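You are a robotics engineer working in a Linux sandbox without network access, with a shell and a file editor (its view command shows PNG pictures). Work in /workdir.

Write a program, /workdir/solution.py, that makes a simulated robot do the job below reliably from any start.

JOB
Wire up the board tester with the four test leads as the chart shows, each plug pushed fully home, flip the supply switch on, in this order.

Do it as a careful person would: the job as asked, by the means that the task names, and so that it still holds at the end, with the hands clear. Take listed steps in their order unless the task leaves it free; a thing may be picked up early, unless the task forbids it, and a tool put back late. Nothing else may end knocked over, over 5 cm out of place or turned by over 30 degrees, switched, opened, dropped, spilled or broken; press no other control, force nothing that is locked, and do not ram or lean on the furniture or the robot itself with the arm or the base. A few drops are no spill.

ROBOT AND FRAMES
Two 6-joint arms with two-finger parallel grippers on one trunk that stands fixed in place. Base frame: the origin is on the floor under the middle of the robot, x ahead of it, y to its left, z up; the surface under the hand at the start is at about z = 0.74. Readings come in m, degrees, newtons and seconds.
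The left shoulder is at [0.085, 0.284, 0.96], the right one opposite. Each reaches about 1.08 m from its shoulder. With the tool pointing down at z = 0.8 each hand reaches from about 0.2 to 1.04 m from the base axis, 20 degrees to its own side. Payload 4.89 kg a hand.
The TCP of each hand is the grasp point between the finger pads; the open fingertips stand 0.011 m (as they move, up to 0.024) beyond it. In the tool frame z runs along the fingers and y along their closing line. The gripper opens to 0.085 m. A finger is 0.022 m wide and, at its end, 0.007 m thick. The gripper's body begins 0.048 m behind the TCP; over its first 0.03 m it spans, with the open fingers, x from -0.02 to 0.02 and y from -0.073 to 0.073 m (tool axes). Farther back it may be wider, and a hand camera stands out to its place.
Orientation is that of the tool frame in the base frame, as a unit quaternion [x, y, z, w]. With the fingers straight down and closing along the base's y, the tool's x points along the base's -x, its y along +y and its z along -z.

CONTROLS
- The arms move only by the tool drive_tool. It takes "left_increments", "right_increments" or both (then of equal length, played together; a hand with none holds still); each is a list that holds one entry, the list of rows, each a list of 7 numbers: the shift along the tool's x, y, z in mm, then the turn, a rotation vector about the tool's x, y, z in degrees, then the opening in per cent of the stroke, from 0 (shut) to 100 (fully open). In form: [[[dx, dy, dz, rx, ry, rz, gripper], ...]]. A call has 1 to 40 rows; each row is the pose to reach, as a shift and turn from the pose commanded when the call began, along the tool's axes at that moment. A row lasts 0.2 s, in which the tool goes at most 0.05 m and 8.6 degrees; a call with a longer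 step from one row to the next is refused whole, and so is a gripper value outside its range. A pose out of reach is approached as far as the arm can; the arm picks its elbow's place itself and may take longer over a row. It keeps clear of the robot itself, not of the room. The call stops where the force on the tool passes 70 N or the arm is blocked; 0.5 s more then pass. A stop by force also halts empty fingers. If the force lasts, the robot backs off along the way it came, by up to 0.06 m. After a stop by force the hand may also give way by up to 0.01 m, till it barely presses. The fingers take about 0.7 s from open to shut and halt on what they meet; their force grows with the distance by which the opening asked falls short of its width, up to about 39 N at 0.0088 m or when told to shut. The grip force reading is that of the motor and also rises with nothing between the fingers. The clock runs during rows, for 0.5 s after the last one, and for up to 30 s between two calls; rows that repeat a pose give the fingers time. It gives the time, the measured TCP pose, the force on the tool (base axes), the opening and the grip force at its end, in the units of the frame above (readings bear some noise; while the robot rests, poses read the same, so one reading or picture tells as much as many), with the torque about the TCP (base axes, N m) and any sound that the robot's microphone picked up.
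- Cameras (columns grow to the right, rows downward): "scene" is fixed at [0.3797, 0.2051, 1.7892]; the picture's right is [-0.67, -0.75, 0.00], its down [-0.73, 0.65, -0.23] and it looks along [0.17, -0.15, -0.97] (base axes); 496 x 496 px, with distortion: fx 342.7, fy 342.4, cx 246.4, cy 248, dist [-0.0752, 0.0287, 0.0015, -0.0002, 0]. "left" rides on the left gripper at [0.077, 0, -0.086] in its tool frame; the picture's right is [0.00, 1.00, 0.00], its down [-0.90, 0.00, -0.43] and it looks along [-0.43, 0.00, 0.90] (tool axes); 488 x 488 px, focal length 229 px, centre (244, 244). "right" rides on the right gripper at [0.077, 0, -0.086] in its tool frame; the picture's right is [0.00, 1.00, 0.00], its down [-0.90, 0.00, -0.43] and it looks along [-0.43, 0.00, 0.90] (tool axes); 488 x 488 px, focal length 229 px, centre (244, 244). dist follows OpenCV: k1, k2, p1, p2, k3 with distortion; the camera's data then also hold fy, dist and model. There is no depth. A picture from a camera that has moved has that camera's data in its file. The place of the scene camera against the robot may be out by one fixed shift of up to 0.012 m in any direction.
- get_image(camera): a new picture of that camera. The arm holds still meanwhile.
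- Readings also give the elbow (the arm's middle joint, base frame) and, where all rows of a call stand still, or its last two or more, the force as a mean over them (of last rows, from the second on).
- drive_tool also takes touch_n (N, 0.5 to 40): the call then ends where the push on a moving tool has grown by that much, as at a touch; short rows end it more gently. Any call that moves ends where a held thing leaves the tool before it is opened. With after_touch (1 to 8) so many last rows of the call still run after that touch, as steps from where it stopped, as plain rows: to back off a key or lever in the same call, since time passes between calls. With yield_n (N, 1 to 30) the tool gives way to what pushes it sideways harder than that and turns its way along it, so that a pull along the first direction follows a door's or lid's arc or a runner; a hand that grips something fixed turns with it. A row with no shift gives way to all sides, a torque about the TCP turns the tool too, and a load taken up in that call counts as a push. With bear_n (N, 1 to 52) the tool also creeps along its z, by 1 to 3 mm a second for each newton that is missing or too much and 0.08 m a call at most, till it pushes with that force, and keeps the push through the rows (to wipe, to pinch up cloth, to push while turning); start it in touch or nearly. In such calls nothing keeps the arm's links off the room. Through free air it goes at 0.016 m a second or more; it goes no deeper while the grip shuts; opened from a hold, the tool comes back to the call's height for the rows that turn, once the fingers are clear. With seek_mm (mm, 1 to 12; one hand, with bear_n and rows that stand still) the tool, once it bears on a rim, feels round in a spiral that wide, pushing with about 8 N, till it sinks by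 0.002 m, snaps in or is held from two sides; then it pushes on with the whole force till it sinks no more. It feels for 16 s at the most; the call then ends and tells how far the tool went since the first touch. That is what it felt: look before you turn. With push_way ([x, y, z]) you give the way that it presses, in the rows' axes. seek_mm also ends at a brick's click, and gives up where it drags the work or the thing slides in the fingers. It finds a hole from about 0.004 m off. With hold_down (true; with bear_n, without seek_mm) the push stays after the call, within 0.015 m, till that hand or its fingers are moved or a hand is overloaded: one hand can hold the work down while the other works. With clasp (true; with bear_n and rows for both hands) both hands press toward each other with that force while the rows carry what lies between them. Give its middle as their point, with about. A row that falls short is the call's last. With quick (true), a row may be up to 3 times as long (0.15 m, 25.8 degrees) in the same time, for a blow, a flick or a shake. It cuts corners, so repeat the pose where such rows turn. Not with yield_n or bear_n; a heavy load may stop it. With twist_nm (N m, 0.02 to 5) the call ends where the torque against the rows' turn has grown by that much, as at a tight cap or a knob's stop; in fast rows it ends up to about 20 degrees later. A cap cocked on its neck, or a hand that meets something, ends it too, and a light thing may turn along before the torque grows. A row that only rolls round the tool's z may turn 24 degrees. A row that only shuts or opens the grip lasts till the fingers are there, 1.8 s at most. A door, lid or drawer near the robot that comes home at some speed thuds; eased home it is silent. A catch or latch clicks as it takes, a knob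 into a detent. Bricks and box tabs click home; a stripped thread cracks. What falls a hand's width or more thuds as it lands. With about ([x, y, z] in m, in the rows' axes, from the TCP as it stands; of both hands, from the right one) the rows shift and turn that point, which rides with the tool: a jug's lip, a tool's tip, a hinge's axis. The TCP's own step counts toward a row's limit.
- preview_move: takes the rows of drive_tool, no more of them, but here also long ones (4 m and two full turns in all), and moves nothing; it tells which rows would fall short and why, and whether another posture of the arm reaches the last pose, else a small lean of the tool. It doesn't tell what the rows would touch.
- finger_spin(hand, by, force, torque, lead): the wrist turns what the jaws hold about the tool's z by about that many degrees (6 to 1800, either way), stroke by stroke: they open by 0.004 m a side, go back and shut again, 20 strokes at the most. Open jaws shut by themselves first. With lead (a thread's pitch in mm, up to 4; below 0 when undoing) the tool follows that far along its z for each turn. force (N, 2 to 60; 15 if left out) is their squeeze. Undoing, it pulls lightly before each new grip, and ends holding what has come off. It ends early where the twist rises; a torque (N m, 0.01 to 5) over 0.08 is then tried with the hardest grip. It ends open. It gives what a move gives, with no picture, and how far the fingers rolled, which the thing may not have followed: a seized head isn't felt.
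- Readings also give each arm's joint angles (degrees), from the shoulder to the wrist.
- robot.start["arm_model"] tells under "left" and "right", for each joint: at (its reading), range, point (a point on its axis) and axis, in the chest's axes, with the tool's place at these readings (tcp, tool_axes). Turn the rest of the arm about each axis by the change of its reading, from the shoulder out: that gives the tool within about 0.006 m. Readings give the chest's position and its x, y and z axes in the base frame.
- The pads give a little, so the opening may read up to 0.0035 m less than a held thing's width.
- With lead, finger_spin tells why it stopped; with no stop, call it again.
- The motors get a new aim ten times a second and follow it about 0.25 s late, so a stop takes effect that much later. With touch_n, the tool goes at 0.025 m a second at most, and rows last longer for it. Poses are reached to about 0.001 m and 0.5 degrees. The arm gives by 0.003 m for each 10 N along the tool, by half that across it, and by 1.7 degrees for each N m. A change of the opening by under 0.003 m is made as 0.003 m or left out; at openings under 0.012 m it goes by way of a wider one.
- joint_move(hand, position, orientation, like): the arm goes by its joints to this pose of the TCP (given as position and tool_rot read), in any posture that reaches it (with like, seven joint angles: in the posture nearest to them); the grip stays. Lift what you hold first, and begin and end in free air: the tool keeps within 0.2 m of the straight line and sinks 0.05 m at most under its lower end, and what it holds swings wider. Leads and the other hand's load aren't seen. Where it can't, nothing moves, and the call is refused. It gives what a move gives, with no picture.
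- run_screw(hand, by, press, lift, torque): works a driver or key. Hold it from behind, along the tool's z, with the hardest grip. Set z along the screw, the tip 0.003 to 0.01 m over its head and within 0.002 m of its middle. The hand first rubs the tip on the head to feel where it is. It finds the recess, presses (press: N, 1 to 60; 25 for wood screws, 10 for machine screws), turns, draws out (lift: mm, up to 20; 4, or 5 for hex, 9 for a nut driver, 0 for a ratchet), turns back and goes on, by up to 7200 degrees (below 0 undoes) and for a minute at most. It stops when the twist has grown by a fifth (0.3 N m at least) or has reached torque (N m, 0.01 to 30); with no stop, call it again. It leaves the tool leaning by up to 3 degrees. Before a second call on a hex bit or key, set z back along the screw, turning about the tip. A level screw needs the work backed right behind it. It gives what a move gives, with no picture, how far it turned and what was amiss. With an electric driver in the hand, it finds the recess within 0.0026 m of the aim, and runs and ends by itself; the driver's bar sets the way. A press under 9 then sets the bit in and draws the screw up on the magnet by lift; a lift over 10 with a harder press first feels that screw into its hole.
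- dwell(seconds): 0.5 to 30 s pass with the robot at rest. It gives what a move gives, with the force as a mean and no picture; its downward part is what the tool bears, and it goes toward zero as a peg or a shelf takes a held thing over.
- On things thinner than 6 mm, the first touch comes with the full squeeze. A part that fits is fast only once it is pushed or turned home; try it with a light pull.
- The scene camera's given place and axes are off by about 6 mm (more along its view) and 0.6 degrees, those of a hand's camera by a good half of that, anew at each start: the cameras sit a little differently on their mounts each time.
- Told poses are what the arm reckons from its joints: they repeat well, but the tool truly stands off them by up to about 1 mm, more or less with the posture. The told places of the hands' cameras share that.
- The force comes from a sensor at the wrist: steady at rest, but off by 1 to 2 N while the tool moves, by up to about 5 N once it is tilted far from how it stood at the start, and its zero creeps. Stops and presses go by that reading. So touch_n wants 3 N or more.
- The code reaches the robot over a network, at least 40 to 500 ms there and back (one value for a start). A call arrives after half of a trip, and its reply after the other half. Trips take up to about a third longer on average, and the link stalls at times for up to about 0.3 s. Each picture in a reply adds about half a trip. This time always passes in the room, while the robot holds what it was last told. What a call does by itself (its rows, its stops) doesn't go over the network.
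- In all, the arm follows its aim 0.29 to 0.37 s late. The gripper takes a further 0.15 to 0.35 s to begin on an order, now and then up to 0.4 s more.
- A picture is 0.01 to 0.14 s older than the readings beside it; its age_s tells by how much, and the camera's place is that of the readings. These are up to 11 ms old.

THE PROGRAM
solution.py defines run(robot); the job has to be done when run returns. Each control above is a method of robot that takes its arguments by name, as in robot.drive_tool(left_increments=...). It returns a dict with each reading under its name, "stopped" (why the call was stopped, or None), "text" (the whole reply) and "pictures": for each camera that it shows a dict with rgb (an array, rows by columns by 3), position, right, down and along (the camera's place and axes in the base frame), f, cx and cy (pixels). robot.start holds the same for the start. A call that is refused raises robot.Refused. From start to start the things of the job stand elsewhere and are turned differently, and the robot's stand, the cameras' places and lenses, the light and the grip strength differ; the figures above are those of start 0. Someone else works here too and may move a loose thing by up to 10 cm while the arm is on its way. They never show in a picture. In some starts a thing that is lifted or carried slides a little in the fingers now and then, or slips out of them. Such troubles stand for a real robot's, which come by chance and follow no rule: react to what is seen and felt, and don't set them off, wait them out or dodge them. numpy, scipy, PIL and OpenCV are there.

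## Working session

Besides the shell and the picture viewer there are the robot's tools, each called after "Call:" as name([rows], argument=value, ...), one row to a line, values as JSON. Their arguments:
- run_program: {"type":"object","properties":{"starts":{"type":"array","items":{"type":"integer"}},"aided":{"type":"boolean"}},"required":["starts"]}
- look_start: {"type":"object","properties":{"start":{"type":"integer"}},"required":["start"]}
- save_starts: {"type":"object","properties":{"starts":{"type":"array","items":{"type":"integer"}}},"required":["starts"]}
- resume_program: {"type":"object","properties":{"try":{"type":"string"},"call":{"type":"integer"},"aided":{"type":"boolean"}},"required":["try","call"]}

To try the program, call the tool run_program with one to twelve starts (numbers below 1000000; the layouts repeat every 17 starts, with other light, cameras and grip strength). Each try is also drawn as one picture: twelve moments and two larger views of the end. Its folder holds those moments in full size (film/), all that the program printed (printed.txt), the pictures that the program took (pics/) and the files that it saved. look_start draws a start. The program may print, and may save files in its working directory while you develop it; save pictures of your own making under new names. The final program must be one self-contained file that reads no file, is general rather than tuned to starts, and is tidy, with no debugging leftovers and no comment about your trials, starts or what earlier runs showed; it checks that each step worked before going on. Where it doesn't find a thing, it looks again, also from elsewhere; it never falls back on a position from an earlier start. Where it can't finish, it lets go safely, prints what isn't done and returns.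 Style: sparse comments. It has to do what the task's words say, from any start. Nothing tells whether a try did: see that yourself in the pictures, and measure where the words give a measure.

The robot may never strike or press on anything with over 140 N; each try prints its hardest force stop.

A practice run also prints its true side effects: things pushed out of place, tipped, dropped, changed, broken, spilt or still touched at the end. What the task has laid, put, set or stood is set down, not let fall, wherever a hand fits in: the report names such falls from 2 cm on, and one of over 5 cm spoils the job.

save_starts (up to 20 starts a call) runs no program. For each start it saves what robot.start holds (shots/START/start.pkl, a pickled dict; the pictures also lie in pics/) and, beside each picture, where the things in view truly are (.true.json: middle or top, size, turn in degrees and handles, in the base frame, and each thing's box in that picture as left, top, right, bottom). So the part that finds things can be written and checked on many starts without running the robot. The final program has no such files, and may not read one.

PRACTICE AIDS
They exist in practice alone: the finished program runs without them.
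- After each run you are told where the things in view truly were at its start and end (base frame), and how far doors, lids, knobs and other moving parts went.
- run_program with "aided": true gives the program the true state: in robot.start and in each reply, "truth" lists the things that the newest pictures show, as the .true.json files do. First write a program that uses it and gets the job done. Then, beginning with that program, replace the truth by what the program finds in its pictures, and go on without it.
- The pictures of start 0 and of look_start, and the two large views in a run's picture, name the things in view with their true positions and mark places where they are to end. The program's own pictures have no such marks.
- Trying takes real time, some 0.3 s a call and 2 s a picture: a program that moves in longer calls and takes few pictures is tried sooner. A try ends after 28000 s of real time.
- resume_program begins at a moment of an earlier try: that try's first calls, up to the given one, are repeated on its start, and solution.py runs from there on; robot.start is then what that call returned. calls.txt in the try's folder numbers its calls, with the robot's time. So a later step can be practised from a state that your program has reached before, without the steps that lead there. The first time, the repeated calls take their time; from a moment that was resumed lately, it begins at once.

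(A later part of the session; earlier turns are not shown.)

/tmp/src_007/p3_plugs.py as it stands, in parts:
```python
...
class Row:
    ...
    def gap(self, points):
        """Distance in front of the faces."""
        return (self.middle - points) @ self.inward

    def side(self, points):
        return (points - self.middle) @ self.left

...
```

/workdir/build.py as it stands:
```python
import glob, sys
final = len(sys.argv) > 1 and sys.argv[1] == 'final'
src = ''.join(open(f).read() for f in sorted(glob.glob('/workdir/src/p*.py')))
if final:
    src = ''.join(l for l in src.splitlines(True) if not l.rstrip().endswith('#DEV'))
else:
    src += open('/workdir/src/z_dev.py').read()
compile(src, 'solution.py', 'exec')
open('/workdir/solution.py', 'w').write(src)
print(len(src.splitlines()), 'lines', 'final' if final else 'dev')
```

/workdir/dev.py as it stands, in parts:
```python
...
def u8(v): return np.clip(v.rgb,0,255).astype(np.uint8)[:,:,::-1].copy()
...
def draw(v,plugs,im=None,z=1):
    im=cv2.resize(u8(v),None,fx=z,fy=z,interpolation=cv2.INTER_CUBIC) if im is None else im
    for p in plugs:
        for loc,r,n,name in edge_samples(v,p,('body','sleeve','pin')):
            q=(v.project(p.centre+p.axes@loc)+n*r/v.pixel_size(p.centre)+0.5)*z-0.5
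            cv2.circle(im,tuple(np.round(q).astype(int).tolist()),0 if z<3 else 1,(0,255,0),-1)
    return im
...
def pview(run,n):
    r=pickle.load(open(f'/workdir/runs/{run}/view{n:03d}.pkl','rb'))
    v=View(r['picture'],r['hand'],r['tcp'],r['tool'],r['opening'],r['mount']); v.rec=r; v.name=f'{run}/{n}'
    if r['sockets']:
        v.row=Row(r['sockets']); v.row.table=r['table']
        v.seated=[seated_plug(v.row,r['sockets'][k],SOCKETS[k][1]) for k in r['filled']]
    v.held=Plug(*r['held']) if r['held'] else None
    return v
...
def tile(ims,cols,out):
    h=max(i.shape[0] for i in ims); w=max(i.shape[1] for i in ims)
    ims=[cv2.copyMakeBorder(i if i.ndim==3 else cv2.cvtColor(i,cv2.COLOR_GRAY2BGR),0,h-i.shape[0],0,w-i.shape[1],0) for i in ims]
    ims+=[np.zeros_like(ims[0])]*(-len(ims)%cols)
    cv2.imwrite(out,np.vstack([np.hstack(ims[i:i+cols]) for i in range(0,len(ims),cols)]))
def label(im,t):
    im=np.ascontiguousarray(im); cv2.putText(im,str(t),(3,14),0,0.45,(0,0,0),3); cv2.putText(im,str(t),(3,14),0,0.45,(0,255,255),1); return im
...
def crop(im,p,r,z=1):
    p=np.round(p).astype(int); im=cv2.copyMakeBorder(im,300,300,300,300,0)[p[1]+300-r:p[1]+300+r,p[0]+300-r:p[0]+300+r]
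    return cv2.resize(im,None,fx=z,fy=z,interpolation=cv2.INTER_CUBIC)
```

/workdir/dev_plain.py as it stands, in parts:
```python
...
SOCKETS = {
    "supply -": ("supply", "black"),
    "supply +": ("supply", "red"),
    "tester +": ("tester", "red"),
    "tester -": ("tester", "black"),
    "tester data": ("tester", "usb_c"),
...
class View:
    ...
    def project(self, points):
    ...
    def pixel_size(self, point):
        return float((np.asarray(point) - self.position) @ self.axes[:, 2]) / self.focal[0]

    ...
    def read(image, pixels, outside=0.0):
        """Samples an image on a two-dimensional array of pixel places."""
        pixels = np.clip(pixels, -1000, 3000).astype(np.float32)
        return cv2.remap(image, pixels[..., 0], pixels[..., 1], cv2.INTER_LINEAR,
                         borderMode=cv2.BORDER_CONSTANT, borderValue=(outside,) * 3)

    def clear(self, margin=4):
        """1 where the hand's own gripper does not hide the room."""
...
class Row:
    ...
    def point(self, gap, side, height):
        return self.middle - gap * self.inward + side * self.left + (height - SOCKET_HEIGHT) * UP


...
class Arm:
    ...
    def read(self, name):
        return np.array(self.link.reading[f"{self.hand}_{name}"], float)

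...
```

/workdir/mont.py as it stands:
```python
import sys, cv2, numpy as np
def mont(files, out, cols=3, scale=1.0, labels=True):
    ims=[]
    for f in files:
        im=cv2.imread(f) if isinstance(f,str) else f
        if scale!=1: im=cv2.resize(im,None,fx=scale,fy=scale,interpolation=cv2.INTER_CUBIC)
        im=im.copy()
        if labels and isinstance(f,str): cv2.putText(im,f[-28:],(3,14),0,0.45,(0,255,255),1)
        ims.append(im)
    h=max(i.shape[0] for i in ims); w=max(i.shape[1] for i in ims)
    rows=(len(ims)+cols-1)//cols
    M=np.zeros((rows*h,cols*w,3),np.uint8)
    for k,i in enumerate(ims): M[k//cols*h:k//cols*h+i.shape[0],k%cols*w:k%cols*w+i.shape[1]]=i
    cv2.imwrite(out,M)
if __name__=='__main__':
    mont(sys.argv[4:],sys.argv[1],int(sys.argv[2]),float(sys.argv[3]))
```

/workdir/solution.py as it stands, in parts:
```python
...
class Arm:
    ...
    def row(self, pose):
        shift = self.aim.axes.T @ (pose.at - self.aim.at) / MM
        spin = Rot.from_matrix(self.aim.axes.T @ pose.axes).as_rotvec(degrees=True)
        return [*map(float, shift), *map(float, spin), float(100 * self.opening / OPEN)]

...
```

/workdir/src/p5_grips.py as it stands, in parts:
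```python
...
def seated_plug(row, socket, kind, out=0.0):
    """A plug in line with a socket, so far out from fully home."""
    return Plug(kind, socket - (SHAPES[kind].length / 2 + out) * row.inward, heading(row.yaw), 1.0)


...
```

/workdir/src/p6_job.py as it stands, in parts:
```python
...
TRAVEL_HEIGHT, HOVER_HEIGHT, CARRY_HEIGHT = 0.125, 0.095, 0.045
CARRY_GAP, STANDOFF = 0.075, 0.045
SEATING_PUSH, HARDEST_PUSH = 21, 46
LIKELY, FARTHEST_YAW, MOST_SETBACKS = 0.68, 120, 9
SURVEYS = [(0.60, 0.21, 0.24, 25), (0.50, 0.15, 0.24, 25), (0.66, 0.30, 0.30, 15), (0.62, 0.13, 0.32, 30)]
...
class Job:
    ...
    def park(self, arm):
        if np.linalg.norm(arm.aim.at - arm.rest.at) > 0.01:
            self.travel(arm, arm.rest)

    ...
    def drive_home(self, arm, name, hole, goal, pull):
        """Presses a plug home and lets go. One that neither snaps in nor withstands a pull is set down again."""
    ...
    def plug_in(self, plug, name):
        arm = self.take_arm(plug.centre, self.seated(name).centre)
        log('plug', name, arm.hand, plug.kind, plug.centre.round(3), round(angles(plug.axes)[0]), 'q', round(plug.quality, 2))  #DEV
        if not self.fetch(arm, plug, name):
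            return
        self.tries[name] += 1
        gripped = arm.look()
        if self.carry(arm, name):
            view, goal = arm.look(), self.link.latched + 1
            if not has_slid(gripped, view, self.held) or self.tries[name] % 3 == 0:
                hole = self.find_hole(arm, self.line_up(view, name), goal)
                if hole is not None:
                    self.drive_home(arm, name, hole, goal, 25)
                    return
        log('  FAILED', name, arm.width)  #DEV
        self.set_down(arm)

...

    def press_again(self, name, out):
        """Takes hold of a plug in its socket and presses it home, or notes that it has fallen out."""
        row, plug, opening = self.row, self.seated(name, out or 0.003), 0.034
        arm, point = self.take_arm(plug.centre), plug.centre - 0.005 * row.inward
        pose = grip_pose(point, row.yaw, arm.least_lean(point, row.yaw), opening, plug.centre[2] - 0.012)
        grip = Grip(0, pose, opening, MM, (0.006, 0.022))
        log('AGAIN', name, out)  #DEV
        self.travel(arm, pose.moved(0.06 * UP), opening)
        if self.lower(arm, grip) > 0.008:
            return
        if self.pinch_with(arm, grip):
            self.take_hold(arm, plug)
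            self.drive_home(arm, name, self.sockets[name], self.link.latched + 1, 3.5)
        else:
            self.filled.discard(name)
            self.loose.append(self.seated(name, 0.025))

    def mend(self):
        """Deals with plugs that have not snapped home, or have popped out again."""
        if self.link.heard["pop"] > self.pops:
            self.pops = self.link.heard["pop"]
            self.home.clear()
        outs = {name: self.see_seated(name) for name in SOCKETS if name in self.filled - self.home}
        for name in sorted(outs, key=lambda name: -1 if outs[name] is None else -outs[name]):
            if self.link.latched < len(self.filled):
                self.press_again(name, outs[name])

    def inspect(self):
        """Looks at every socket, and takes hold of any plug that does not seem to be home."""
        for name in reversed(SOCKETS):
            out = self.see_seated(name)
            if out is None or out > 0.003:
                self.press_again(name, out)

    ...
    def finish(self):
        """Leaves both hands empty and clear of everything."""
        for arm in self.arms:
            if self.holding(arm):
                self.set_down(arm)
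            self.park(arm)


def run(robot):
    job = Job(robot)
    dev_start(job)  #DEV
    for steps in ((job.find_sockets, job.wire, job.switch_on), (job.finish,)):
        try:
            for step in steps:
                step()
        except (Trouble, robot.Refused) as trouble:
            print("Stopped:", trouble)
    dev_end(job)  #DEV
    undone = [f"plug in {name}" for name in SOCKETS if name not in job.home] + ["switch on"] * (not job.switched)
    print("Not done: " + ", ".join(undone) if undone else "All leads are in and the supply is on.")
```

```bash
cd /workdir && cp dev_plain.py solution.py; grep -E 'FAULT|AGAIN|UNSURE|heard|seated|HOME| plug [a-z]' runs/012_start14/log.txt | cut -c1-110 | awk '/UNSURE/{u++} u<=2' | tail -32; echo ...; awk '/UNSURE/{u++} u==1' runs/012_start14/log.txt | cut -c1-120 | head -30; echo; grep -E 'FAULT|AGAIN|UNSURE|heard|seated|HOME| plug [a-z]' runs/012_start14/log.txt | cut -c1-110 | awk '/UNSURE/{u++} u>=13' | head -12
```

```text
 458.7     heard: snap
 464.2   HOME     [15.9 -0.4 -0.3] [ 0.1 -0.4  0.1] [-1.8  2.1  0.1] 0.0108 
 471.6 plug tester data right usb_c [ 0.678 -0.151  0.744] -9 q 1.0
 511.9     heard: snap
 517.2   HOME     [ 6.4  0.3 -0.1] [ 0.1 -0.6 -0.3] [ 0.2 -2.5 -0.5] 0.0128 
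 517.2 FAULT partial pull
 525.8     heard: pop
 538.6   seated? supply - 40 -4.0 0.74
 542.3   seated? tester + 41 -0.2 0.57
 552.0   seated? tester - 42 -4.2 0.69
 554.7   seated? tester data 43 3.8 0.36
 554.7 AGAIN tester data None
 567.0 plug tester data right usb_c [ 0.677 -0.108  0.774] 0 q 1.0
 609.6     heard: snap
 613.7   HOME     [ 6.4  0.5 -0.3] [ 0.1 -0.4 -0.5] [-0.6 -2.8 -1.1] 0.0128 
 616.7 plug reader data right usb_a [ 0.661 -0.251  0.744] -7 q 1.0
 639.7 FAULT drop
 645.1 plug reader data right usb_a [ 0.646 -0.236  0.774] 0 q 1.0
 686.6     heard: snap
 691.9   HOME     [ 8.8  0.3 -0.2] [ 0.1 -0.4 -0.5] [ 0.7 -2.2 -0.3] 0.0159 
 699.1 plug supply + left red [0.564 0.107 0.745] 31 q 0.82
 744.3     heard: snap
 748.4   HOME     [16.1 -0.2 -0.5] [ 0.2 -0.2 -0.3] [ 0.6  3.6 -1.7] 0.0108 
 748.4 FAULT partial pull
 763.2     heard: pop
 771.5   seated? supply - 57 -4.0 0.77
 774.1   seated? supply + 58 13.7 0.82
 777.3   seated? tester + 59 -1.1 0.57
 787.1   seated? tester - 60 -4.1 0.74
 789.8   seated? tester data 61 1.5 0.82
 793.1   seated? reader data 62 0.7 0.92
 797.5 AGAIN supply + 0.013662655405184548
...
 201.4   UNSURE tester - 0.0108
 210.9 AGAIN tester + 0.0
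 217.8     off aim left [-2.  -0.3 -0.3] [-0.1 -0.1 -0.2]
 223.8   down False 1.5 xy [ 0.5 -0.4]
 225.6   shut 0.0108 39.5 [-0.6 -0.1 -0.5]
 226.8    step    [12.9 -0.4 -0.1] [-0.1 -0.2 -0. ] [-7.5  0.5  0.5] 0.0108 
 228.0    step    [12.9 -0.3  0. ] [-0.1 -0.2  0.1] [-14.1   1.2   1.9] 0.0108 
 229.2    step    [12.9 -0.4 -0.1] [-0.1 -0.2 -0. ] [-18.4   2.7   2.9] 0.0108 
 230.5    step    [12.9 -0.3 -0.1] [-0.2 -0.2  0.1] [-25.4   3.5   4.1] 0.0108 
 231.8    step    [13.  -0.3 -0.1] [-0.2 -0.3  0.1] [-32.1   4.    5.3] 0.0108 
 233.0    step    [13.  -0.3 -0.1] [-0.2 -0.3 -0. ] [-37.    3.1   4.7] 0.0108 
 234.3    step    [13.1 -0.3 -0.2] [-0.2 -0.5 -0. ] [-41.5   1.8   3.3] 0.0108 
 235.5    step    [13.2 -0.2 -0.5] [ 0.1 -0.8  0. ] [-46.4   1.6   4.8] 0.0108 

1220.8   UNSURE tester - 0.0108
1234.3   seated? supply - 69 -0.5 0.74
1236.8   seated? supply + 70 4.1 0.13
1240.0   seated? tester + 71 -0.6 0.58
1249.8   seated? tester - 72 -4.2 0.76
1252.3   seated? tester data 73 0.7 0.84
1255.6   seated? reader data 74 0.5 0.98
1260.0 AGAIN supply + None
1274.8 plug supply + left red [0.674 0.132 0.773] 0 q 1.0
1321.6     heard: snap
1324.6   HOME     [15.8  0.1 -0.3] [-0.1  0.1  0.1] [ 0.1 -3.4 -1.3] 0.0064 
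1333.5 plug block 12 V right yellow [ 0.524 -0.353  0.745] 7 q 0.97
```

```bash
cd /workdir && grep -E 'FAULT|AGAIN|UNSURE|heard|seated|HOME| plug [a-z]' runs/012_start14/log.txt | cut -c1-100 | sed -n '4,19p;62,80p'; python3 - <<'E'
from dev import *
ims=[]
for n,name in ((57,'supply -'),(59,'tester +'),(60,'tester -'),(43,'tester data'),(58,'supply +'),(70,'supply +'),(61,'tester data'),(62,'reader data')):
    v=pview('012_start14',n); home=seated_plug(v.row,v.rec['sockets'][name],SOCKETS[name][1])
    im=draw(v,[home],z=3)
    ims.append(label(crop(im,v.project(home.centre)*3,150,1),f'{n} {name}'))
tile(ims,4,'v/a.png')
E
```

```text
  87.9 plug tester - left black [0.644 0.161 0.745] 23 q 1.0
 141.2     heard: snap
 144.0   HOME     [16.1 -0.3  0. ] [-0.1 -0.1 -0. ] [-0.5  0.2 -0.7] 0.0108 
 144.0 FAULT partial pull
 158.8     heard: pop
 165.7   seated? tester + 19 -0.2 0.57
 175.6   seated? tester - 20 12.9 0.87
 175.6 AGAIN tester - 0.012891416898643449
 201.4   UNSURE tester - 0.0108
 210.9 AGAIN tester + 0.0
 237.5   UNSURE tester + 0.0108
 245.2   seated? tester + 21 -0.8 0.56
 255.1   seated? tester - 22 8.1 0.76
 255.1 AGAIN tester - 0.008060105565754701
 279.2     heard: snap
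 281.1   HOME     [15.2 -0.2  0.6] [ 0.2 -0.5 -0.1] [-1.   0.   0.3] 0.0108 
 793.1   seated? reader data 62 0.7 0.92
 797.5 AGAIN supply + 0.013662655405184548
 824.7   UNSURE supply + 0.0108
 833.8 AGAIN tester data 0.0014919660708532707
 858.9   UNSURE tester data 0.0128
 862.0 AGAIN reader data 0.0007182909593581181
 886.4   UNSURE reader data 0.0159
 895.1 AGAIN supply - 0.0
 921.0   UNSURE supply - 0.0108
 924.5 AGAIN tester + 0.0
 953.5   UNSURE tester + 0.0108
 964.3 AGAIN tester - 0.0
 992.3   UNSURE tester - 0.0108
1006.0   seated? supply - 63 -3.6 0.79
1008.5   seated? supply + 64 8.9 0.72
1011.7   seated? tester + 65 -0.4 0.57
1021.4   seated? tester - 66 -0.5 0.77
1024.2   seated? tester data 67 0.6 0.84
1027.6   seated? reader data 68 0.8 0.95
```

View /workdir/v/a.png

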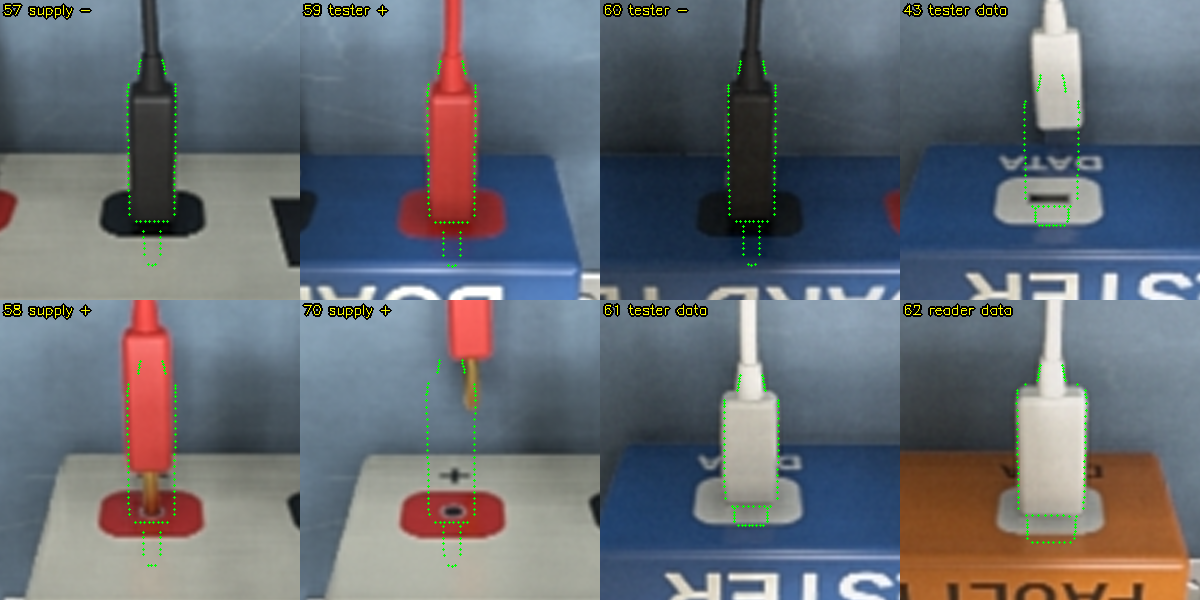

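```bash
cd /workdir && python3 - <<'E'
p='src/p6_job.py'
s=open(p).read()
def rep(a,b):
    global s
    assert s.count(a)==1,(s.count(a),a)
    s=s.replace(a,b)
rep("SEATING_PUSH, HARDEST_PUSH = 21, 46\n","SEATING_PUSH, HARDEST_PUSH, LIGHT_PULL, FIRM_PULL = 21, 46, 3.5, 25\n")
rep("self.drive_home(arm, name, hole, goal, 25)","self.drive_home(arm, name, hole, goal, FIRM_PULL)")
rep("def press_again(self, name, out):","def press_again(self, name, out, pull=LIGHT_PULL):")
rep("self.link.latched + 1, 3.5)","self.link.latched + 1, pull)")
rep('''        for name in sorted(outs, key=lambda name: -1 if outs[name] is None else -outs[name]):
            if self.link.latched < len(self.filled):
                self.press_again(name, outs[name])
''','''        suspects = [name for name, out in outs.items() if out is None or out > FLUSH]
        for name in suspects or sorted(outs, key=outs.get, reverse=True):
            if self.link.latched < len(self.filled):
                self.press_again(name, outs[name], FIRM_PULL if suspects and outs[name] else LIGHT_PULL)
''')
rep("            if out is None or out > 0.003:\n","            if out is None or out > FLUSH:\n")
rep("CARRY_GAP, STANDOFF = 0.075, 0.045\n","CARRY_GAP, STANDOFF, FLUSH = 0.075, 0.045, 0.003\n")
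open(p,'w').write(s)
E
python3 build.py
```

```text
1533 lines dev
```

Call:
run_program(starts=[45,62,79,52,63,64,66,57])

```text
start 45: the program ran to its end; ended at 470 s after 272 calls; force stops 0; side effects: none; picture: runs/013_start45/film.png
truly, at the start (base frame, m): black test lead middle [0.573, 0.157, 0.743]; black test plug middle [0.7, 0.216, 0.745], turned -84.0 degrees; black test plug middle [0.699, 0.127, 0.746], turned -81.0 degrees; red test lead middle [0.634, 0.061, 0.742]; red test plug middle [0.771, 0.06, 0.745], turned -112.0 degrees; red test plug middle [0.734, -0.033, 0.745], turned -112.0 degrees; white test lead middle [0.568, -0.187, 0.742]; white test plug middle [0.692, -0.138, 0.744], turned -90.0 degrees; white test plug middle [0.69, -0.238, 0.744], turned -90.0 degrees; yellow test lead middle [0.67, -0.355, 0.742]; yellow test plug middle [0.802, -0.377, 0.745], turned -121.0 degrees; yellow test plug middle [0.75, -0.462, 0.745], turned -121.0 degrees; supply switch middle [0.886, 0.197, 0.817], slid to 0.0 (shut 0.0, open 0.014)
truly, at the end (base frame, m): black test lead middle [0.685, 0.073, 0.757]; black test plug middle [0.803, 0.18, 0.774], turned -90.0 degrees; black test plug middle [0.803, -0.033, 0.774], turned -90.0 degrees; red test lead middle [0.678, 0.069, 0.754]; red test plug middle [0.803, 0.132, 0.774], turned -90.0 degrees; red test plug middle [0.803, 0.015, 0.774], turned -90.0 degrees; white test lead middle [0.68, -0.167, 0.755]; white test plug middle [0.801, -0.108, 0.773], turned -90.0 degrees; white test plug middle [0.8, -0.237, 0.774], turned -90.0 degrees; yellow test lead middle [0.68, -0.374, 0.756]; yellow test plug middle [0.802, -0.313, 0.774], turned -90.0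 degrees; yellow test plug middle [0.802, -0.445, 0.774], turned -90.0 degrees; supply switch middle [0.886, 0.183, 0.817], slid to 0.014 (shut 0.0, open 0.014); reject tray middle [0.756, 0.55, 0.751], turned -90.0 degrees
truly, parts that move: supply switch slides from 0 (shut) to 14 (open) mm: 0 at the start, 0 to 14 on the way, 14 at the end
time 469.5 views 49 {'RING': 2, 'tug': 1, 'HIGH': 2, 'COVERED': 2, 'not there': 1}
All leads are in and the supply is on.

start 62: the program ran to its end; ended at 537 s after 267 calls; force stops 0; side effects: none; picture: runs/013_start62/film.png
truly, at the start (base frame, m): black test lead middle [0.573, 0.157, 0.743]; black test plug middle [0.7, 0.216, 0.745], turned -84.0 degrees; black test plug middle [0.699, 0.127, 0.746], turned -81.0 degrees; red test lead middle [0.634, 0.061, 0.742]; red test plug middle [0.771, 0.06, 0.745], turned -112.0 degrees; red test plug middle [0.734, -0.033, 0.745], turned -112.0 degrees; white test lead middle [0.568, -0.187, 0.742]; white test plug middle [0.692, -0.138, 0.744], turned -90.0 degrees; white test plug middle [0.69, -0.238, 0.744], turned -90.0 degrees; yellow test lead middle [0.67, -0.355, 0.742]; yellow test plug middle [0.802, -0.377, 0.745], turned -121.0 degrees; yellow test plug middle [0.75, -0.462, 0.745], turned -121.0 degrees; supply switch middle [0.886, 0.197, 0.817], slid to 0.0 (shut 0.0, open 0.014)
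truly, at the end (base frame, m): black test lead middle [0.685, 0.075, 0.757]; black test plug middle [0.803, 0.18, 0.774], turned -90.0 degrees; black test plug middle [0.803, -0.033, 0.774], turned -90.0 degrees; red test lead middle [0.679, 0.068, 0.754]; red test plug middle [0.803, 0.132, 0.774], turned -90.0 degrees; red test plug middle [0.803, 0.015, 0.774], turned -90.0 degrees; white test lead middle [0.68, -0.167, 0.756]; white test plug middle [0.801, -0.108, 0.774], turned -90.0 degrees; white test plug middle [0.8, -0.237, 0.774], turned -90.0 degrees; yellow test lead middle [0.68, -0.375, 0.755]; yellow test plug middle [0.802, -0.313, 0.774], turned -90.0 degrees; yellow test plug middle [0.802, -0.445, 0.774], turned -90.0 degrees; supply switch middle [0.886, 0.183, 0.817], slid to 0.014 (shut 0.0, open 0.014)
truly, parts that move: supply switch slides from 0 (shut) to 14 (open) mm: 0 at the start, 0 to 14 on the way, 14 at the end
time 537.1 views 49 {'OUTLINE': 1, 'tug': 1, 'COVERED': 2, 'not there': 1}
All leads are in and the supply is on.

start 79: the program ran to its end; ended at 502 s after 266 calls; force stops 0; side effects: none; picture: runs/013_start79/film.png
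truly, at the start (base frame, m): black test lead middle [0.573, 0.157, 0.743]; black test plug middle [0.7, 0.216, 0.745], turned -84.0 degrees; black test plug middle [0.699, 0.127, 0.746], turned -81.0 degrees; red test lead middle [0.634, 0.061, 0.742]; red test plug middle [0.771, 0.06, 0.745], turned -112.0 degrees; red test plug middle [0.734, -0.033, 0.745], turned -112.0 degrees; white test lead middle [0.568, -0.187, 0.742]; white test plug middle [0.692, -0.138, 0.744], turned -90.0 degrees; white test plug middle [0.69, -0.238, 0.744], turned -90.0 degrees; yellow test lead middle [0.67, -0.355, 0.742]; yellow test plug middle [0.802, -0.377, 0.745], turned -121.0 degrees; yellow test plug middle [0.75, -0.462, 0.745], turned -121.0 degrees; supply switch middle [0.886, 0.197, 0.817], slid to 0.0 (shut 0.0, open 0.014)
truly, at the end (base frame, m): black test lead middle [0.685, 0.074, 0.757]; black test plug middle [0.803, 0.18, 0.774], turned -90.0 degrees; black test plug middle [0.803, -0.033, 0.774], turned -90.0 degrees; red test lead middle [0.679, 0.07, 0.754]; red test plug middle [0.803, 0.132, 0.774], turned -90.0 degrees; red test plug middle [0.803, 0.015, 0.774], turned -90.0 degrees; white test lead middle [0.68, -0.168, 0.756]; white test plug middle [0.801, -0.108, 0.774], turned -90.0 degrees; white test plug middle [0.8, -0.237, 0.774], turned -90.0 degrees; yellow test lead middle [0.68, -0.375, 0.756]; yellow test plug middle [0.802, -0.313, 0.774], turned -90.0 degrees; yellow test plug middle [0.802, -0.445, 0.774], turned -89.0 degrees; supply switch middle [0.886, 0.183, 0.817], slid to 0.014 (shut 0.0, open 0.014); reject tray middle [0.756, 0.55, 0.751], turned -90.0 degrees
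truly, parts that move: supply switch slides from 0 (shut) to 14 (open) mm: 0 at the start, 0 to 14 on the way, 14 at the end
time 502.2 views 49 {'tug': 1, 'COVERED': 2, 'not there': 1}
All leads are in and the supply is on.

start 52: the program ran to its end; ended at 458 s after 245 calls; force stops 0; side effects: none; picture: runs/013_start52/film.png
truly, at the start (base frame, m): black test lead middle [0.649, 0.363, 0.742]; black test plug middle [0.782, 0.395, 0.745], turned -98.0 degrees; black test plug middle [0.768, 0.296, 0.745], turned -98.0 degrees; red test lead middle [0.686, 0.054, 0.744]; red test plug middle [0.771, 0.162, 0.745], turned -58.0 degrees; red test plug middle [0.821, 0.075, 0.745], turned -57.0 degrees; white test lead middle [0.62, -0.062, 0.744]; white test plug middle [0.744, -0.056, 0.744], turned -122.0 degrees; white test plug middle [0.722, -0.156, 0.744], turned -103.0 degrees; yellow test lead middle [0.694, -0.167, 0.742]; yellow test plug middle [0.823, -0.132, 0.745], turned -97.0 degrees; yellow test plug middle [0.812, -0.232, 0.745], turned -99.0 degrees; supply switch middle [0.936, 0.297, 0.817], slid to 0.0 (shut 0.0, open 0.014)
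truly, at the end (base frame, m): black test lead middle [0.735, 0.172, 0.755]; black test plug middle [0.853, 0.28, 0.774], turned -90.0 degrees; black test plug middle [0.853, 0.067, 0.774], turned -90.0 degrees; red test lead middle [0.754, 0.118, 0.756]; red test plug middle [0.853, 0.232, 0.774], turned -90.0 degrees; red test plug middle [0.853, 0.115, 0.774], turned -90.0 degrees; white test lead middle [0.739, -0.04, 0.756]; white test plug middle [0.851, -0.008, 0.774], turned -91.0 degrees; white test plug middle [0.85, -0.137, 0.775], turned -90.0 degrees; yellow test lead middle [0.731, -0.273, 0.754]; yellow test plug middle [0.852, -0.213, 0.774], turned -90.0 degrees; yellow test plug middle [0.852, -0.345, 0.774], turned -90.0 degrees; supply switch middle [0.936, 0.283, 0.817], slid to 0.014 (shut 0.0, open 0.014)
truly, parts that move: supply switch slides from 0 (shut) to 14 (open) mm: 0 at the start, 0 to 14 on the way, 14 at the end
time 458.2 views 49 {'not there': 1}
All leads are in and the supply is on.

start 63: the program ran to its end; ended at 486 s after 265 calls; force stops 0; side effects: none; picture: runs/013_start63/film.png
truly, at the start (base frame, m): black test lead middle [0.56, 0.206, 0.742]; black test plug middle [0.696, 0.204, 0.745], turned -113.0 degrees; black test plug middle [0.657, 0.111, 0.745], turned -113.0 degrees; red test lead middle [0.656, -0.092, 0.742]; red test plug middle [0.738, 0.017, 0.745], turned -59.0 degrees; red test plug middle [0.791, -0.069, 0.745], turned -59.0 degrees; white test lead middle [0.551, -0.168, 0.743]; white test plug middle [0.659, -0.088, 0.744], turned -72.0 degrees; white test plug middle [0.682, -0.184, 0.744], turned -75.0 degrees; yellow test lead middle [0.626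, -0.317, 0.742]; yellow test plug middle [0.756, -0.349, 0.745], turned -126.0 degrees; yellow test plug middle [0.698, -0.43, 0.745], turned -126.0 degrees; supply switch middle [0.886, 0.197, 0.817], slid to 0.0 (shut 0.0, open 0.014)
truly, at the end (base frame, m): black test lead middle [0.684, 0.076, 0.757]; black test plug middle [0.803, 0.18, 0.774], turned -90.0 degrees; black test plug middle [0.803, -0.033, 0.774], turned -90.0 degrees; red test lead middle [0.679, 0.065, 0.754]; red test plug middle [0.802, 0.132, 0.774], turned -90.0 degrees; red test plug middle [0.803, 0.015, 0.774], turned -90.0 degrees; white test lead middle [0.68, -0.176, 0.758]; white test plug middle [0.801, -0.108, 0.776], turned -90.0 degrees; white test plug middle [0.8, -0.237, 0.774], turned -90.0 degrees; yellow test lead middle [0.68, -0.374, 0.755]; yellow test plug middle [0.802, -0.313, 0.774], turned -90.0 degrees; yellow test plug middle [0.802, -0.445, 0.774], turned -90.0 degrees; supply switch middle [0.886, 0.183, 0.817], slid to 0.014 (shut 0.0, open 0.014); reject tray middle [0.756, 0.55, 0.751], turned -90.0 degrees
truly, parts that move: supply switch slides from 0 (shut) to 14 (open) mm: 0 at the start, 0 to 14 on the way, 14 at the end
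time 485.6 views 50 {'tug': 1, 'HIGH': 3, 'COVERED': 2, 'NOGRIP': 1, 'not there': 1}
All leads are in and the supply is on.

start 64: the program ran to its end; ended at 476 s after 265 calls; force stops 0; side effects: none; picture: runs/013_start64/film.png
truly, at the start (base frame, m): black test lead middle [0.593, 0.265, 0.742]; black test plug middle [0.711, 0.333, 0.745], turned -82.0 degrees; black test plug middle [0.726, 0.234, 0.745], turned -82.0 degrees; red test lead middle [0.67, 0.145, 0.742]; red test plug middle [0.796, 0.199, 0.745], turned -88.0 degrees; red test plug middle [0.799, 0.099, 0.745], turned -88.0 degrees; white test lead middle [0.593, 0.034, 0.742]; white test plug middle [0.726, 0.03, 0.744], turned -114.0 degrees; white test plug middle [0.685, -0.061, 0.744], turned -114.0 degrees; yellow test lead middle [0.651, -0.334, 0.742]; yellow test plug middle [0.73, -0.226, 0.745], turned -58.0 degrees; yellow test plug middle [0.783, -0.311, 0.745], turned -58.0 degrees; supply switch middle [0.936, 0.297, 0.817], slid to 0.0 (shut 0.0, open 0.014)
truly, at the end (base frame, m): black test lead middle [0.735, 0.172, 0.755]; black test plug middle [0.853, 0.28, 0.774], turned -90.0 degrees; black test plug middle [0.853, 0.067, 0.774], turned -90.0 degrees; red test lead middle [0.736, 0.143, 0.763]; red test plug middle [0.853, 0.232, 0.774], turned -90.0 degrees; red test plug middle [0.853, 0.115, 0.774], turned -90.0 degrees; white test lead middle [0.73, -0.068, 0.756]; white test plug middle [0.851, -0.008, 0.774], turned -90.0 degrees; white test plug middle [0.85, -0.137, 0.774], turned -90.0 degrees; yellow test lead middle [0.73, -0.284, 0.755]; yellow test plug middle [0.852, -0.213, 0.774], turned -90.0 degrees;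 yellow test plug middle [0.852, -0.345, 0.774], turned -90.0 degrees; supply switch middle [0.936, 0.283, 0.817], slid to 0.014 (shut 0.0, open 0.014)
truly, parts that move: supply switch slides from 0 (shut) to 14 (open) mm: 0 at the start, 0 to 14 on the way, 14 at the end
time 476.1 views 51 {'tug': 1, 'COVERED': 2, 'not there': 1}
All leads are in and the supply is on.

start 66: the program ran to its end; ended at 435 s after 245 calls; force stops 0; side effects: none; picture: runs/013_start66/film.png
truly, at the start (base frame, m): black test lead middle [0.701, 0.256, 0.742]; black test plug middle [0.786, 0.363, 0.745], turned -60.0 degrees; black test plug middle [0.836, 0.276, 0.745], turned -60.0 degrees; red test lead middle [0.688, 0.101, 0.742]; red test plug middle [0.778, 0.203, 0.745], turned -63.0 degrees; red test plug middle [0.824, 0.114, 0.745], turned -63.0 degrees; white test lead middle [0.679, -0.194, 0.742]; white test plug middle [0.771, -0.098, 0.744], turned -66.0 degrees; white test plug middle [0.811, -0.189, 0.744], turned -66.0 degrees; yellow test lead middle [0.72, -0.361, 0.742]; yellow test plug middle [0.849, -0.326, 0.745], turned -97.0 degrees; yellow test plug middle [0.837, -0.425, 0.745], turned -97.0 degrees; supply switch middle [0.936, 0.247, 0.817], slid to 0.0 (shut 0.0, open 0.014); reject tray middle [0.806, 0.6, 0.751], turned -90.0 degrees
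truly, at the end (base frame, m): black test lead middle [0.769, 0.09, 0.765]; black test plug middle [0.853, 0.23, 0.774], turned -90.0 degrees; black test plug middle [0.853, 0.017, 0.774], turned -89.0 degrees; red test lead middle [0.728, 0.126, 0.754]; red test plug middle [0.853, 0.182, 0.774], turned -90.0 degrees; red test plug middle [0.853, 0.065, 0.774], turned -90.0 degrees; white test lead middle [0.73, -0.118, 0.756]; white test plug middle [0.851, -0.058, 0.774], turned -90.0 degrees; white test plug middle [0.85, -0.187, 0.774], turned -90.0 degrees; yellow test lead middle [0.73, -0.325, 0.755]; yellow test plug middle [0.852, -0.263, 0.774], turned -90.0 degrees; yellow test plug middle [0.852, -0.395, 0.774], turned -90.0 degrees; supply switch middle [0.936, 0.233, 0.817], slid to 0.014 (shut 0.0, open 0.014)
truly, parts that move: supply switch slides from 0 (shut) to 14 (open) mm: 0 at the start, 0 to 14 on the way, 14 at the end
time 434.5 views 46 {}
All leads are in and the supply is on.

start 57: the program ran to its end; ended at 487 s after 247 calls; force stops 0; side effects: none; picture: runs/013_start57/film.png
truly, at the start (base frame, m): black test lead middle [0.594, 0.141, 0.743]; black test plug middle [0.706, 0.218, 0.745], turned -77.0 degrees; black test plug middle [0.729, 0.121, 0.745], turned -74.0 degrees; red test lead middle [0.7, 0.079, 0.742]; red test plug middle [0.81, 0.159, 0.745], turned -77.0 degrees; red test plug middle [0.836, 0.062, 0.745], turned -76.0 degrees; white test lead middle [0.635, -0.175, 0.742]; white test plug middle [0.701, -0.06, 0.744], turned -52.0 degrees; white test plug middle [0.762, -0.139, 0.744], turned -52.0 degrees; yellow test lead middle [0.594, -0.316, 0.742]; yellow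 test plug middle [0.727, -0.301, 0.745], turned -106.0 degrees; yellow test plug middle [0.699, -0.398, 0.745], turned -106.0 degrees; supply switch middle [0.936, 0.197, 0.817], slid to 0.0 (shut 0.0, open 0.014)
truly, at the end (base frame, m): black test lead middle [0.734, 0.075, 0.757]; black test plug middle [0.853, 0.18, 0.774], turned -90.0 degrees; red test lead middle [0.729, 0.069, 0.754]; red test plug middle [0.853, 0.132, 0.774], turned -90.0 degrees; red test plug middle [0.853, 0.015, 0.774], turned -90.0 degrees; white test lead middle [0.73, -0.177, 0.756]; white test plug middle [0.85, -0.237, 0.774], turned -90.0 degrees; yellow test lead middle [0.73, -0.384, 0.756]; yellow test plug middle [0.852, -0.313, 0.774], turned -90.0 degrees; yellow test plug middle [0.852, -0.445, 0.774], turned -90.0 degrees; supply switch middle [0.936, 0.183, 0.817], slid to 0.014 (shut 0.0, open 0.014)
truly, parts that move: supply switch slides from 0 (shut) to 14 (open) mm: 0 at the start, 0 to 14 on the way, 14 at the end
time 487.4 views 48 {}
All leads are in and the supply is on.
```

```bash
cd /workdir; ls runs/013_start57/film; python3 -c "
from PIL import Image
im=Image.open('runs/013_start57/film.png'); print(im.size)"; grep -E 'seated|HOME|knob moved|end ' runs/013_start57/log.txt | cut -c1-110
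```

```text
00_0s.png
01_35s.png
02_56s.png
03_80s.png
04_110s.png
05_139s.png
06_170s.png
07_225s.png
08_281s.png
09_353s.png
10_413s.png
11_487s.png
(1280, 1000)
  78.3   HOME     [16.   0.1  0. ] [ 0.  -0.3  0.1] [-1.1  0.1 -0.3] 0.0106 
 126.5   HOME     [16.   0.3 -0.1] [ 0.2 -0.1 -0.1] [-1.1  0.4  2.6] 0.0106 
 174.6   HOME     [16.  -0.  -0.2] [ 0.  -0.6  0.3] [-0.4  0.3 -0.2] 0.0106 
 236.5   HOME     [15.8 -0.1  0.1] [ 0.  -0.3  0.1] [ 1.2 -1.6  1.8] 0.0106 
 282.6   HOME     [ 9.2  0.5 -0.2] [ 0.  -0.7  0.3] [-0.7 -0.8 -0.3] 0.016 
 327.3   HOME     [ 6.5  0.4 -0.3] [ 0.1 -0.5  0.2] [-1.4 -0.3  1.6] 0.0129 
 373.0   HOME     [ 9.4 -0.  -0.2] [ 0.  -0.3  0. ] [ 1.5 -1.9 -0.4] 0.0106 
 423.8   HOME     [ 9.4 -0.  -0.1] [ 0.  -0.8 -0.5] [-0.2 -0.5  0. ] 0.0106 
 429.4   seated? block 12 V 39 -1.3 0.7
 432.5   seated? reader 12 V 40 0.0 0.7
 434.8   seated? reader data 41 0.6 0.97
 437.9   seated? tester data 42 1.1 0.84
 440.2   seated? tester - 43 -4.3 0.74
 451.9   seated? tester + 44 -0.6 0.56
 454.8   seated? supply + 45 -3.8 0.63
 457.2   seated? supply - 46 -4.1 0.74
 480.8   knob moved [  0.7 -14.4   0. ]
 487.4 end {'heard': 9, 'snap': 8, 'click': 1}
```

View /workdir/runs/013_start57/film.png

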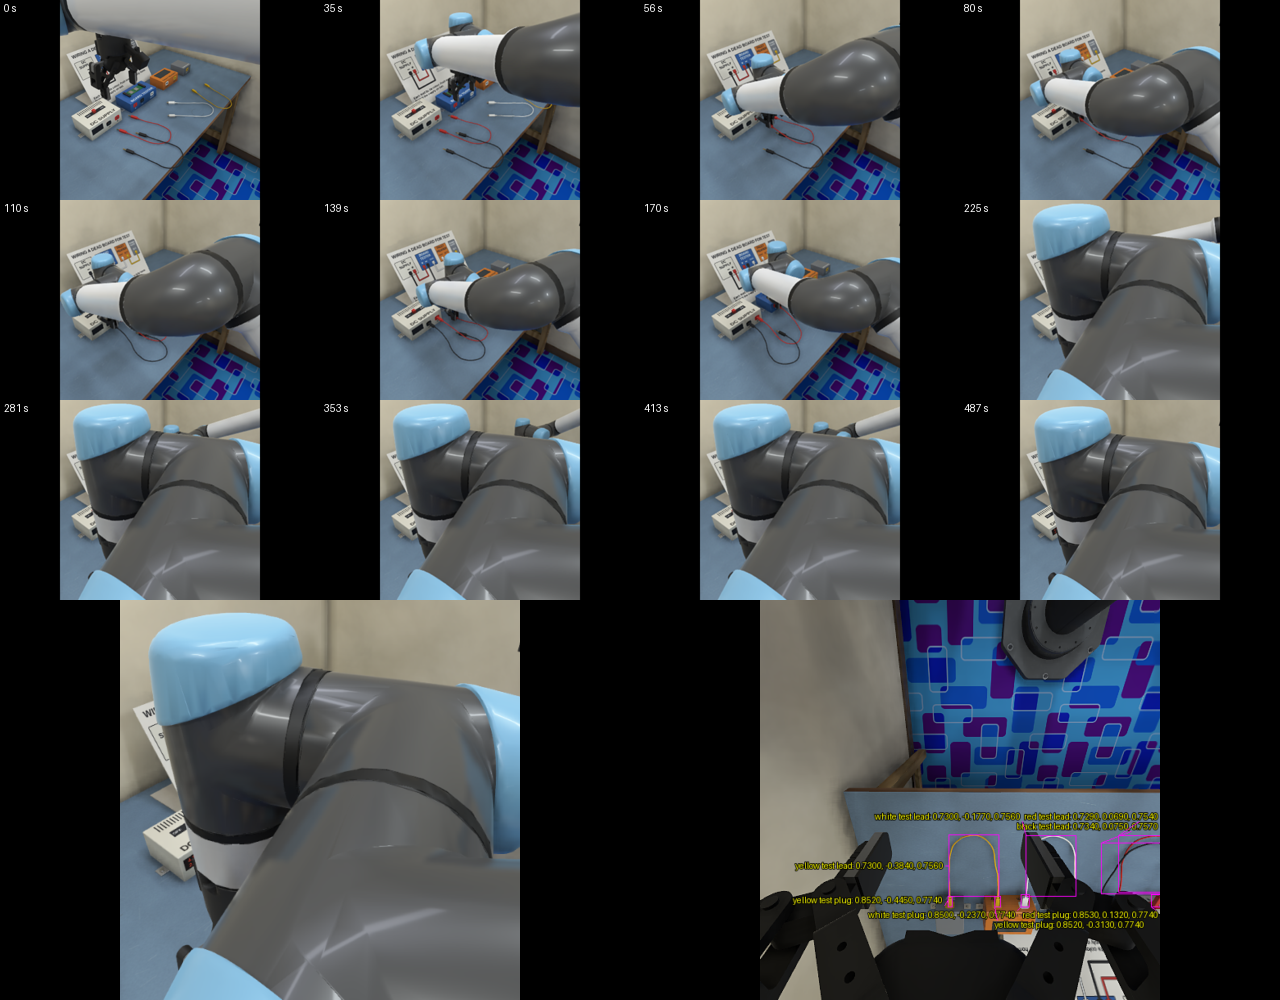

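```bash
cd /workdir && python3 build.py final && python3 - <<'E'
import ast,collections
src=open('solution.py').read(); t=ast.parse(src)
loads=collections.Counter(); attrs=collections.Counter()
for n in ast.walk(t):
    if isinstance(n,ast.Name) and isinstance(n.ctx,ast.Load): loads[n.id]+=1
    if isinstance(n,ast.Attribute) and isinstance(n.ctx,ast.Load): attrs[n.attr]+=1
for n in t.body:
    names=[]
    if isinstance(n,ast.Assign): names=[x.id for tg in n.targets for x in ast.walk(tg) if isinstance(x,ast.Name)]
    if isinstance(n,(ast.FunctionDef,ast.ClassDef)): names=[n.name]
    if isinstance(n,(ast.Import,ast.ImportFrom)): names=[a.asname or a.name for a in n.names]
    for x in names:
        if not loads[x]: print('unused top',x)
    if isinstance(n,ast.ClassDef):
        for m in n.body:
            if isinstance(m,ast.FunctionDef) and not attrs[m.name] and not m.name.startswith('__'): print('unused method',n.name,m.name)
for n in ast.walk(t):
    if isinstance(n,ast.Attribute) and isinstance(n.ctx,ast.Store) and not attrs[n.attr]: print('unused attr',n.attr)
    if isinstance(n,ast.FunctionDef):
        st={x.id for x in ast.walk(n) if isinstance(x,ast.Name) and isinstance(x.ctx,ast.Store)}|{a.arg for a in n.args.args}
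        ld={x.id for x in ast.walk(n) if isinstance(x,ast.Name) and isinstance(x.ctx,ast.Load)}
        for x in st-ld-{'_','self'}: print('unused local',n.name,x)
import builtins
defined={x.id for x in ast.walk(t) if isinstance(x,ast.Name) and isinstance(x.ctx,ast.Store)}|{n.name for n in ast.walk(t) if isinstance(n,(ast.FunctionDef,ast.ClassDef))}|{a.arg for n in ast.walk(t) if isinstance(n,ast.arguments) for a in n.args+n.kwonlyargs+[z for z in (n.vararg,n.kwarg) if z]}|{a.asname or a.name for n in t.body if isinstance(n,(ast.Import,ast.ImportFrom)) for a in n.names}|{n.name for n in ast.walk(t) if isinstance(n,ast.ExceptHandler)}
print('undefined',[x for x in loads if x not in defined and not hasattr(builtins,x)])
print('long',[(i+1,len(l)) for i,l in enumerate(src.splitlines()) if len(l)>120])
E
grep -n -E 'DEV|dev_|log\(|truth|open\(|pickle|print\(' solution.py | grep -v 'np.log' | head
```

```text
1447 lines final
unused local spot_plugs score
undefined []
long [(211, 122), (500, 122), (948, 121), (1105, 124)]
762:DEVICE_HEIGHT = 0.074
817:    least = row.gap(points[points[:, 2] < row.table + DEVICE_HEIGHT]).min(initial=np.inf)
1445:            print("Stopped:", trouble)
1447:    print("Not done: " + ", ".join(undone) if undone else "All leads are in and the supply is on.")
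```

```bash
cd /workdir && python3 - <<'E'
from dev import *
best=None
for run in ('013_start57','013_start66'):
  for n in range(1,13):
    v=pview(run,n)
    r=pview(run,14).row
    c=r.point(-0.24,0.06,0.13)
    p=v.project(c)
    if 90<p[0]<400 and 60<p[1]<400 and v.clear()[int(p[1]),int(p[0])]>0: print(run,n,p.round(),round(v.pixel_size(c)*1000,2))
E
ls *.png v/*.png 2>/dev/null | head -30
```

```text
013_start57 2 [311. 351.] 2.49
013_start57 3 [174. 329.] 1.66
013_start66 1 [164. 353.] 2.49
013_start66 2 [332. 352.] 2.49
013_start66 3 [172. 329.] 1.67
v/a.png
v/b.png
v/c.png
v/hand.png
v/sw.png
```

```bash
cd /workdir && python3 - <<'E'
from dev import *
v=pview('013_start66',3); r=pview('013_start66',14).row
a=cv2.rotate(crop(u8(v),np.array([190,330]),130,3),cv2.ROTATE_180)
cv2.imwrite('v/a.png',a[:600])
E
sed -n '211p;500p;948p;1105p' solution.py
```

```text
    if not (0 < row < 2 * extra and 0 < column < 2 * extra) or quality[row - 1:row + 2, column - 1:column + 2].min() <= 0:
        share = np.einsum("nkc,nc->nk", profile - outside[:, None], contrast) / ((contrast ** 2).sum(axis=1)[:, None] + 1)
CLOSE_VIEWS = [(0.17, 0.0, 0.16, 0, 40), (0.14, -0.07, 0.2, 25, 15), (0.14, 0.07, 0.2, -25, 15), (0.11, 0.0, 0.22, 0, 0),
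                cost += sum(row.gap(other.centre) < 0.12 and abs(row.side(other.centre) - side) < 0.035 for other in others)
```

View /workdir/v/a.png

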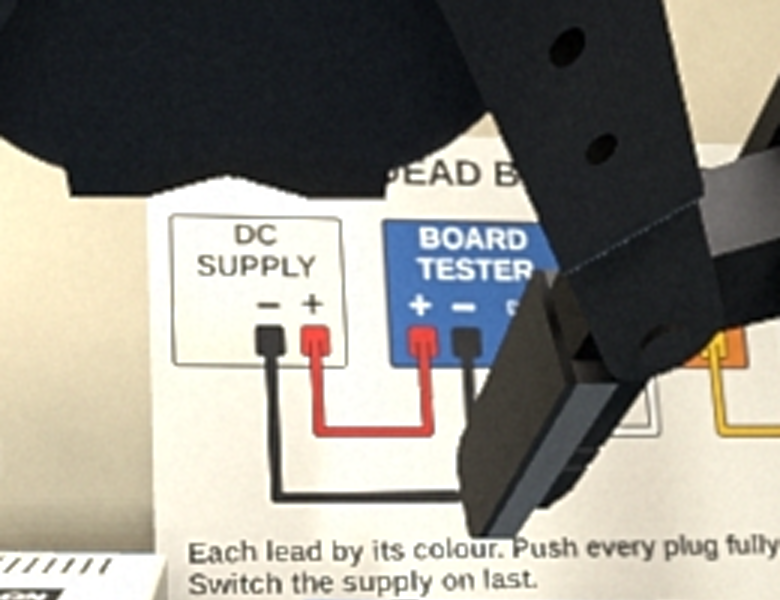

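```bash
cd /workdir && python3 - <<'E'
def edit(p,*pairs):
    s=open(p).read()
    for a,b in pairs:
        assert s.count(a)==1,(s.count(a),a)
        s=s.replace(a,b)
    open(p,'w').write(s)
edit('src/p2_sockets.py',('''    if not (0 < row < 2 * extra and 0 < column < 2 * extra) or quality[row - 1:row + 2, column - 1:column + 2].min() <= 0:
''','''    inside = 0 < row < 2 * extra and 0 < column < 2 * extra
    if not inside or quality[row - 1:row + 2, column - 1:column + 2].min() <= 0:
'''))
edit('src/p3_plugs.py',('''        share = np.einsum("nkc,nc->nk", profile - outside[:, None], contrast) / ((contrast ** 2).sum(axis=1)[:, None] + 1)
''','''        share = np.einsum("nkc,nc->nk", profile - outside[:, None], contrast)
        share /= (contrast ** 2).sum(axis=1)[:, None] + 1
'''))
edit('src/p6_job.py',('''(0.14, -0.07, 0.2, 25, 15), (0.14, 0.07, 0.2, -25, 15), (0.11, 0.0, 0.22, 0, 0),
               (0.2, 0.0, 0.27, 0, 0)]''','''(0.14, -0.07, 0.2, 25, 15), (0.14, 0.07, 0.2, -25, 15),
               (0.11, 0.0, 0.22, 0, 0), (0.2, 0.0, 0.27, 0, 0)]'''),
('''                cost += sum(row.gap(other.centre) < 0.12 and abs(row.side(other.centre) - side) < 0.035 for other in others)
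''','''                cost += sum(row.gap(other.centre) < 0.12 and abs(row.side(other.centre) - side) < 0.035
                            for other in others)
'''),
('''            self.park(arm)


def run''','''            self.park(arm)

    def undone(self):
        steps = [f"plug in {name}" for name in SOCKETS if name not in self.home]
        if self.link.latched < len(self.home):
            steps.append("push home a plug that came loose")
        return steps if self.switched else steps + ["switch on"]


def run'''),
('''    undone = [f"plug in {name}" for name in SOCKETS if name not in job.home] + ["switch on"] * (not job.switched)
''','''    undone = job.undone()
'''))
E
python3 build.py final && cp solution.py final_candidate.py && python3 build.py
```

```text
1456 lines final
1542 lines dev
```

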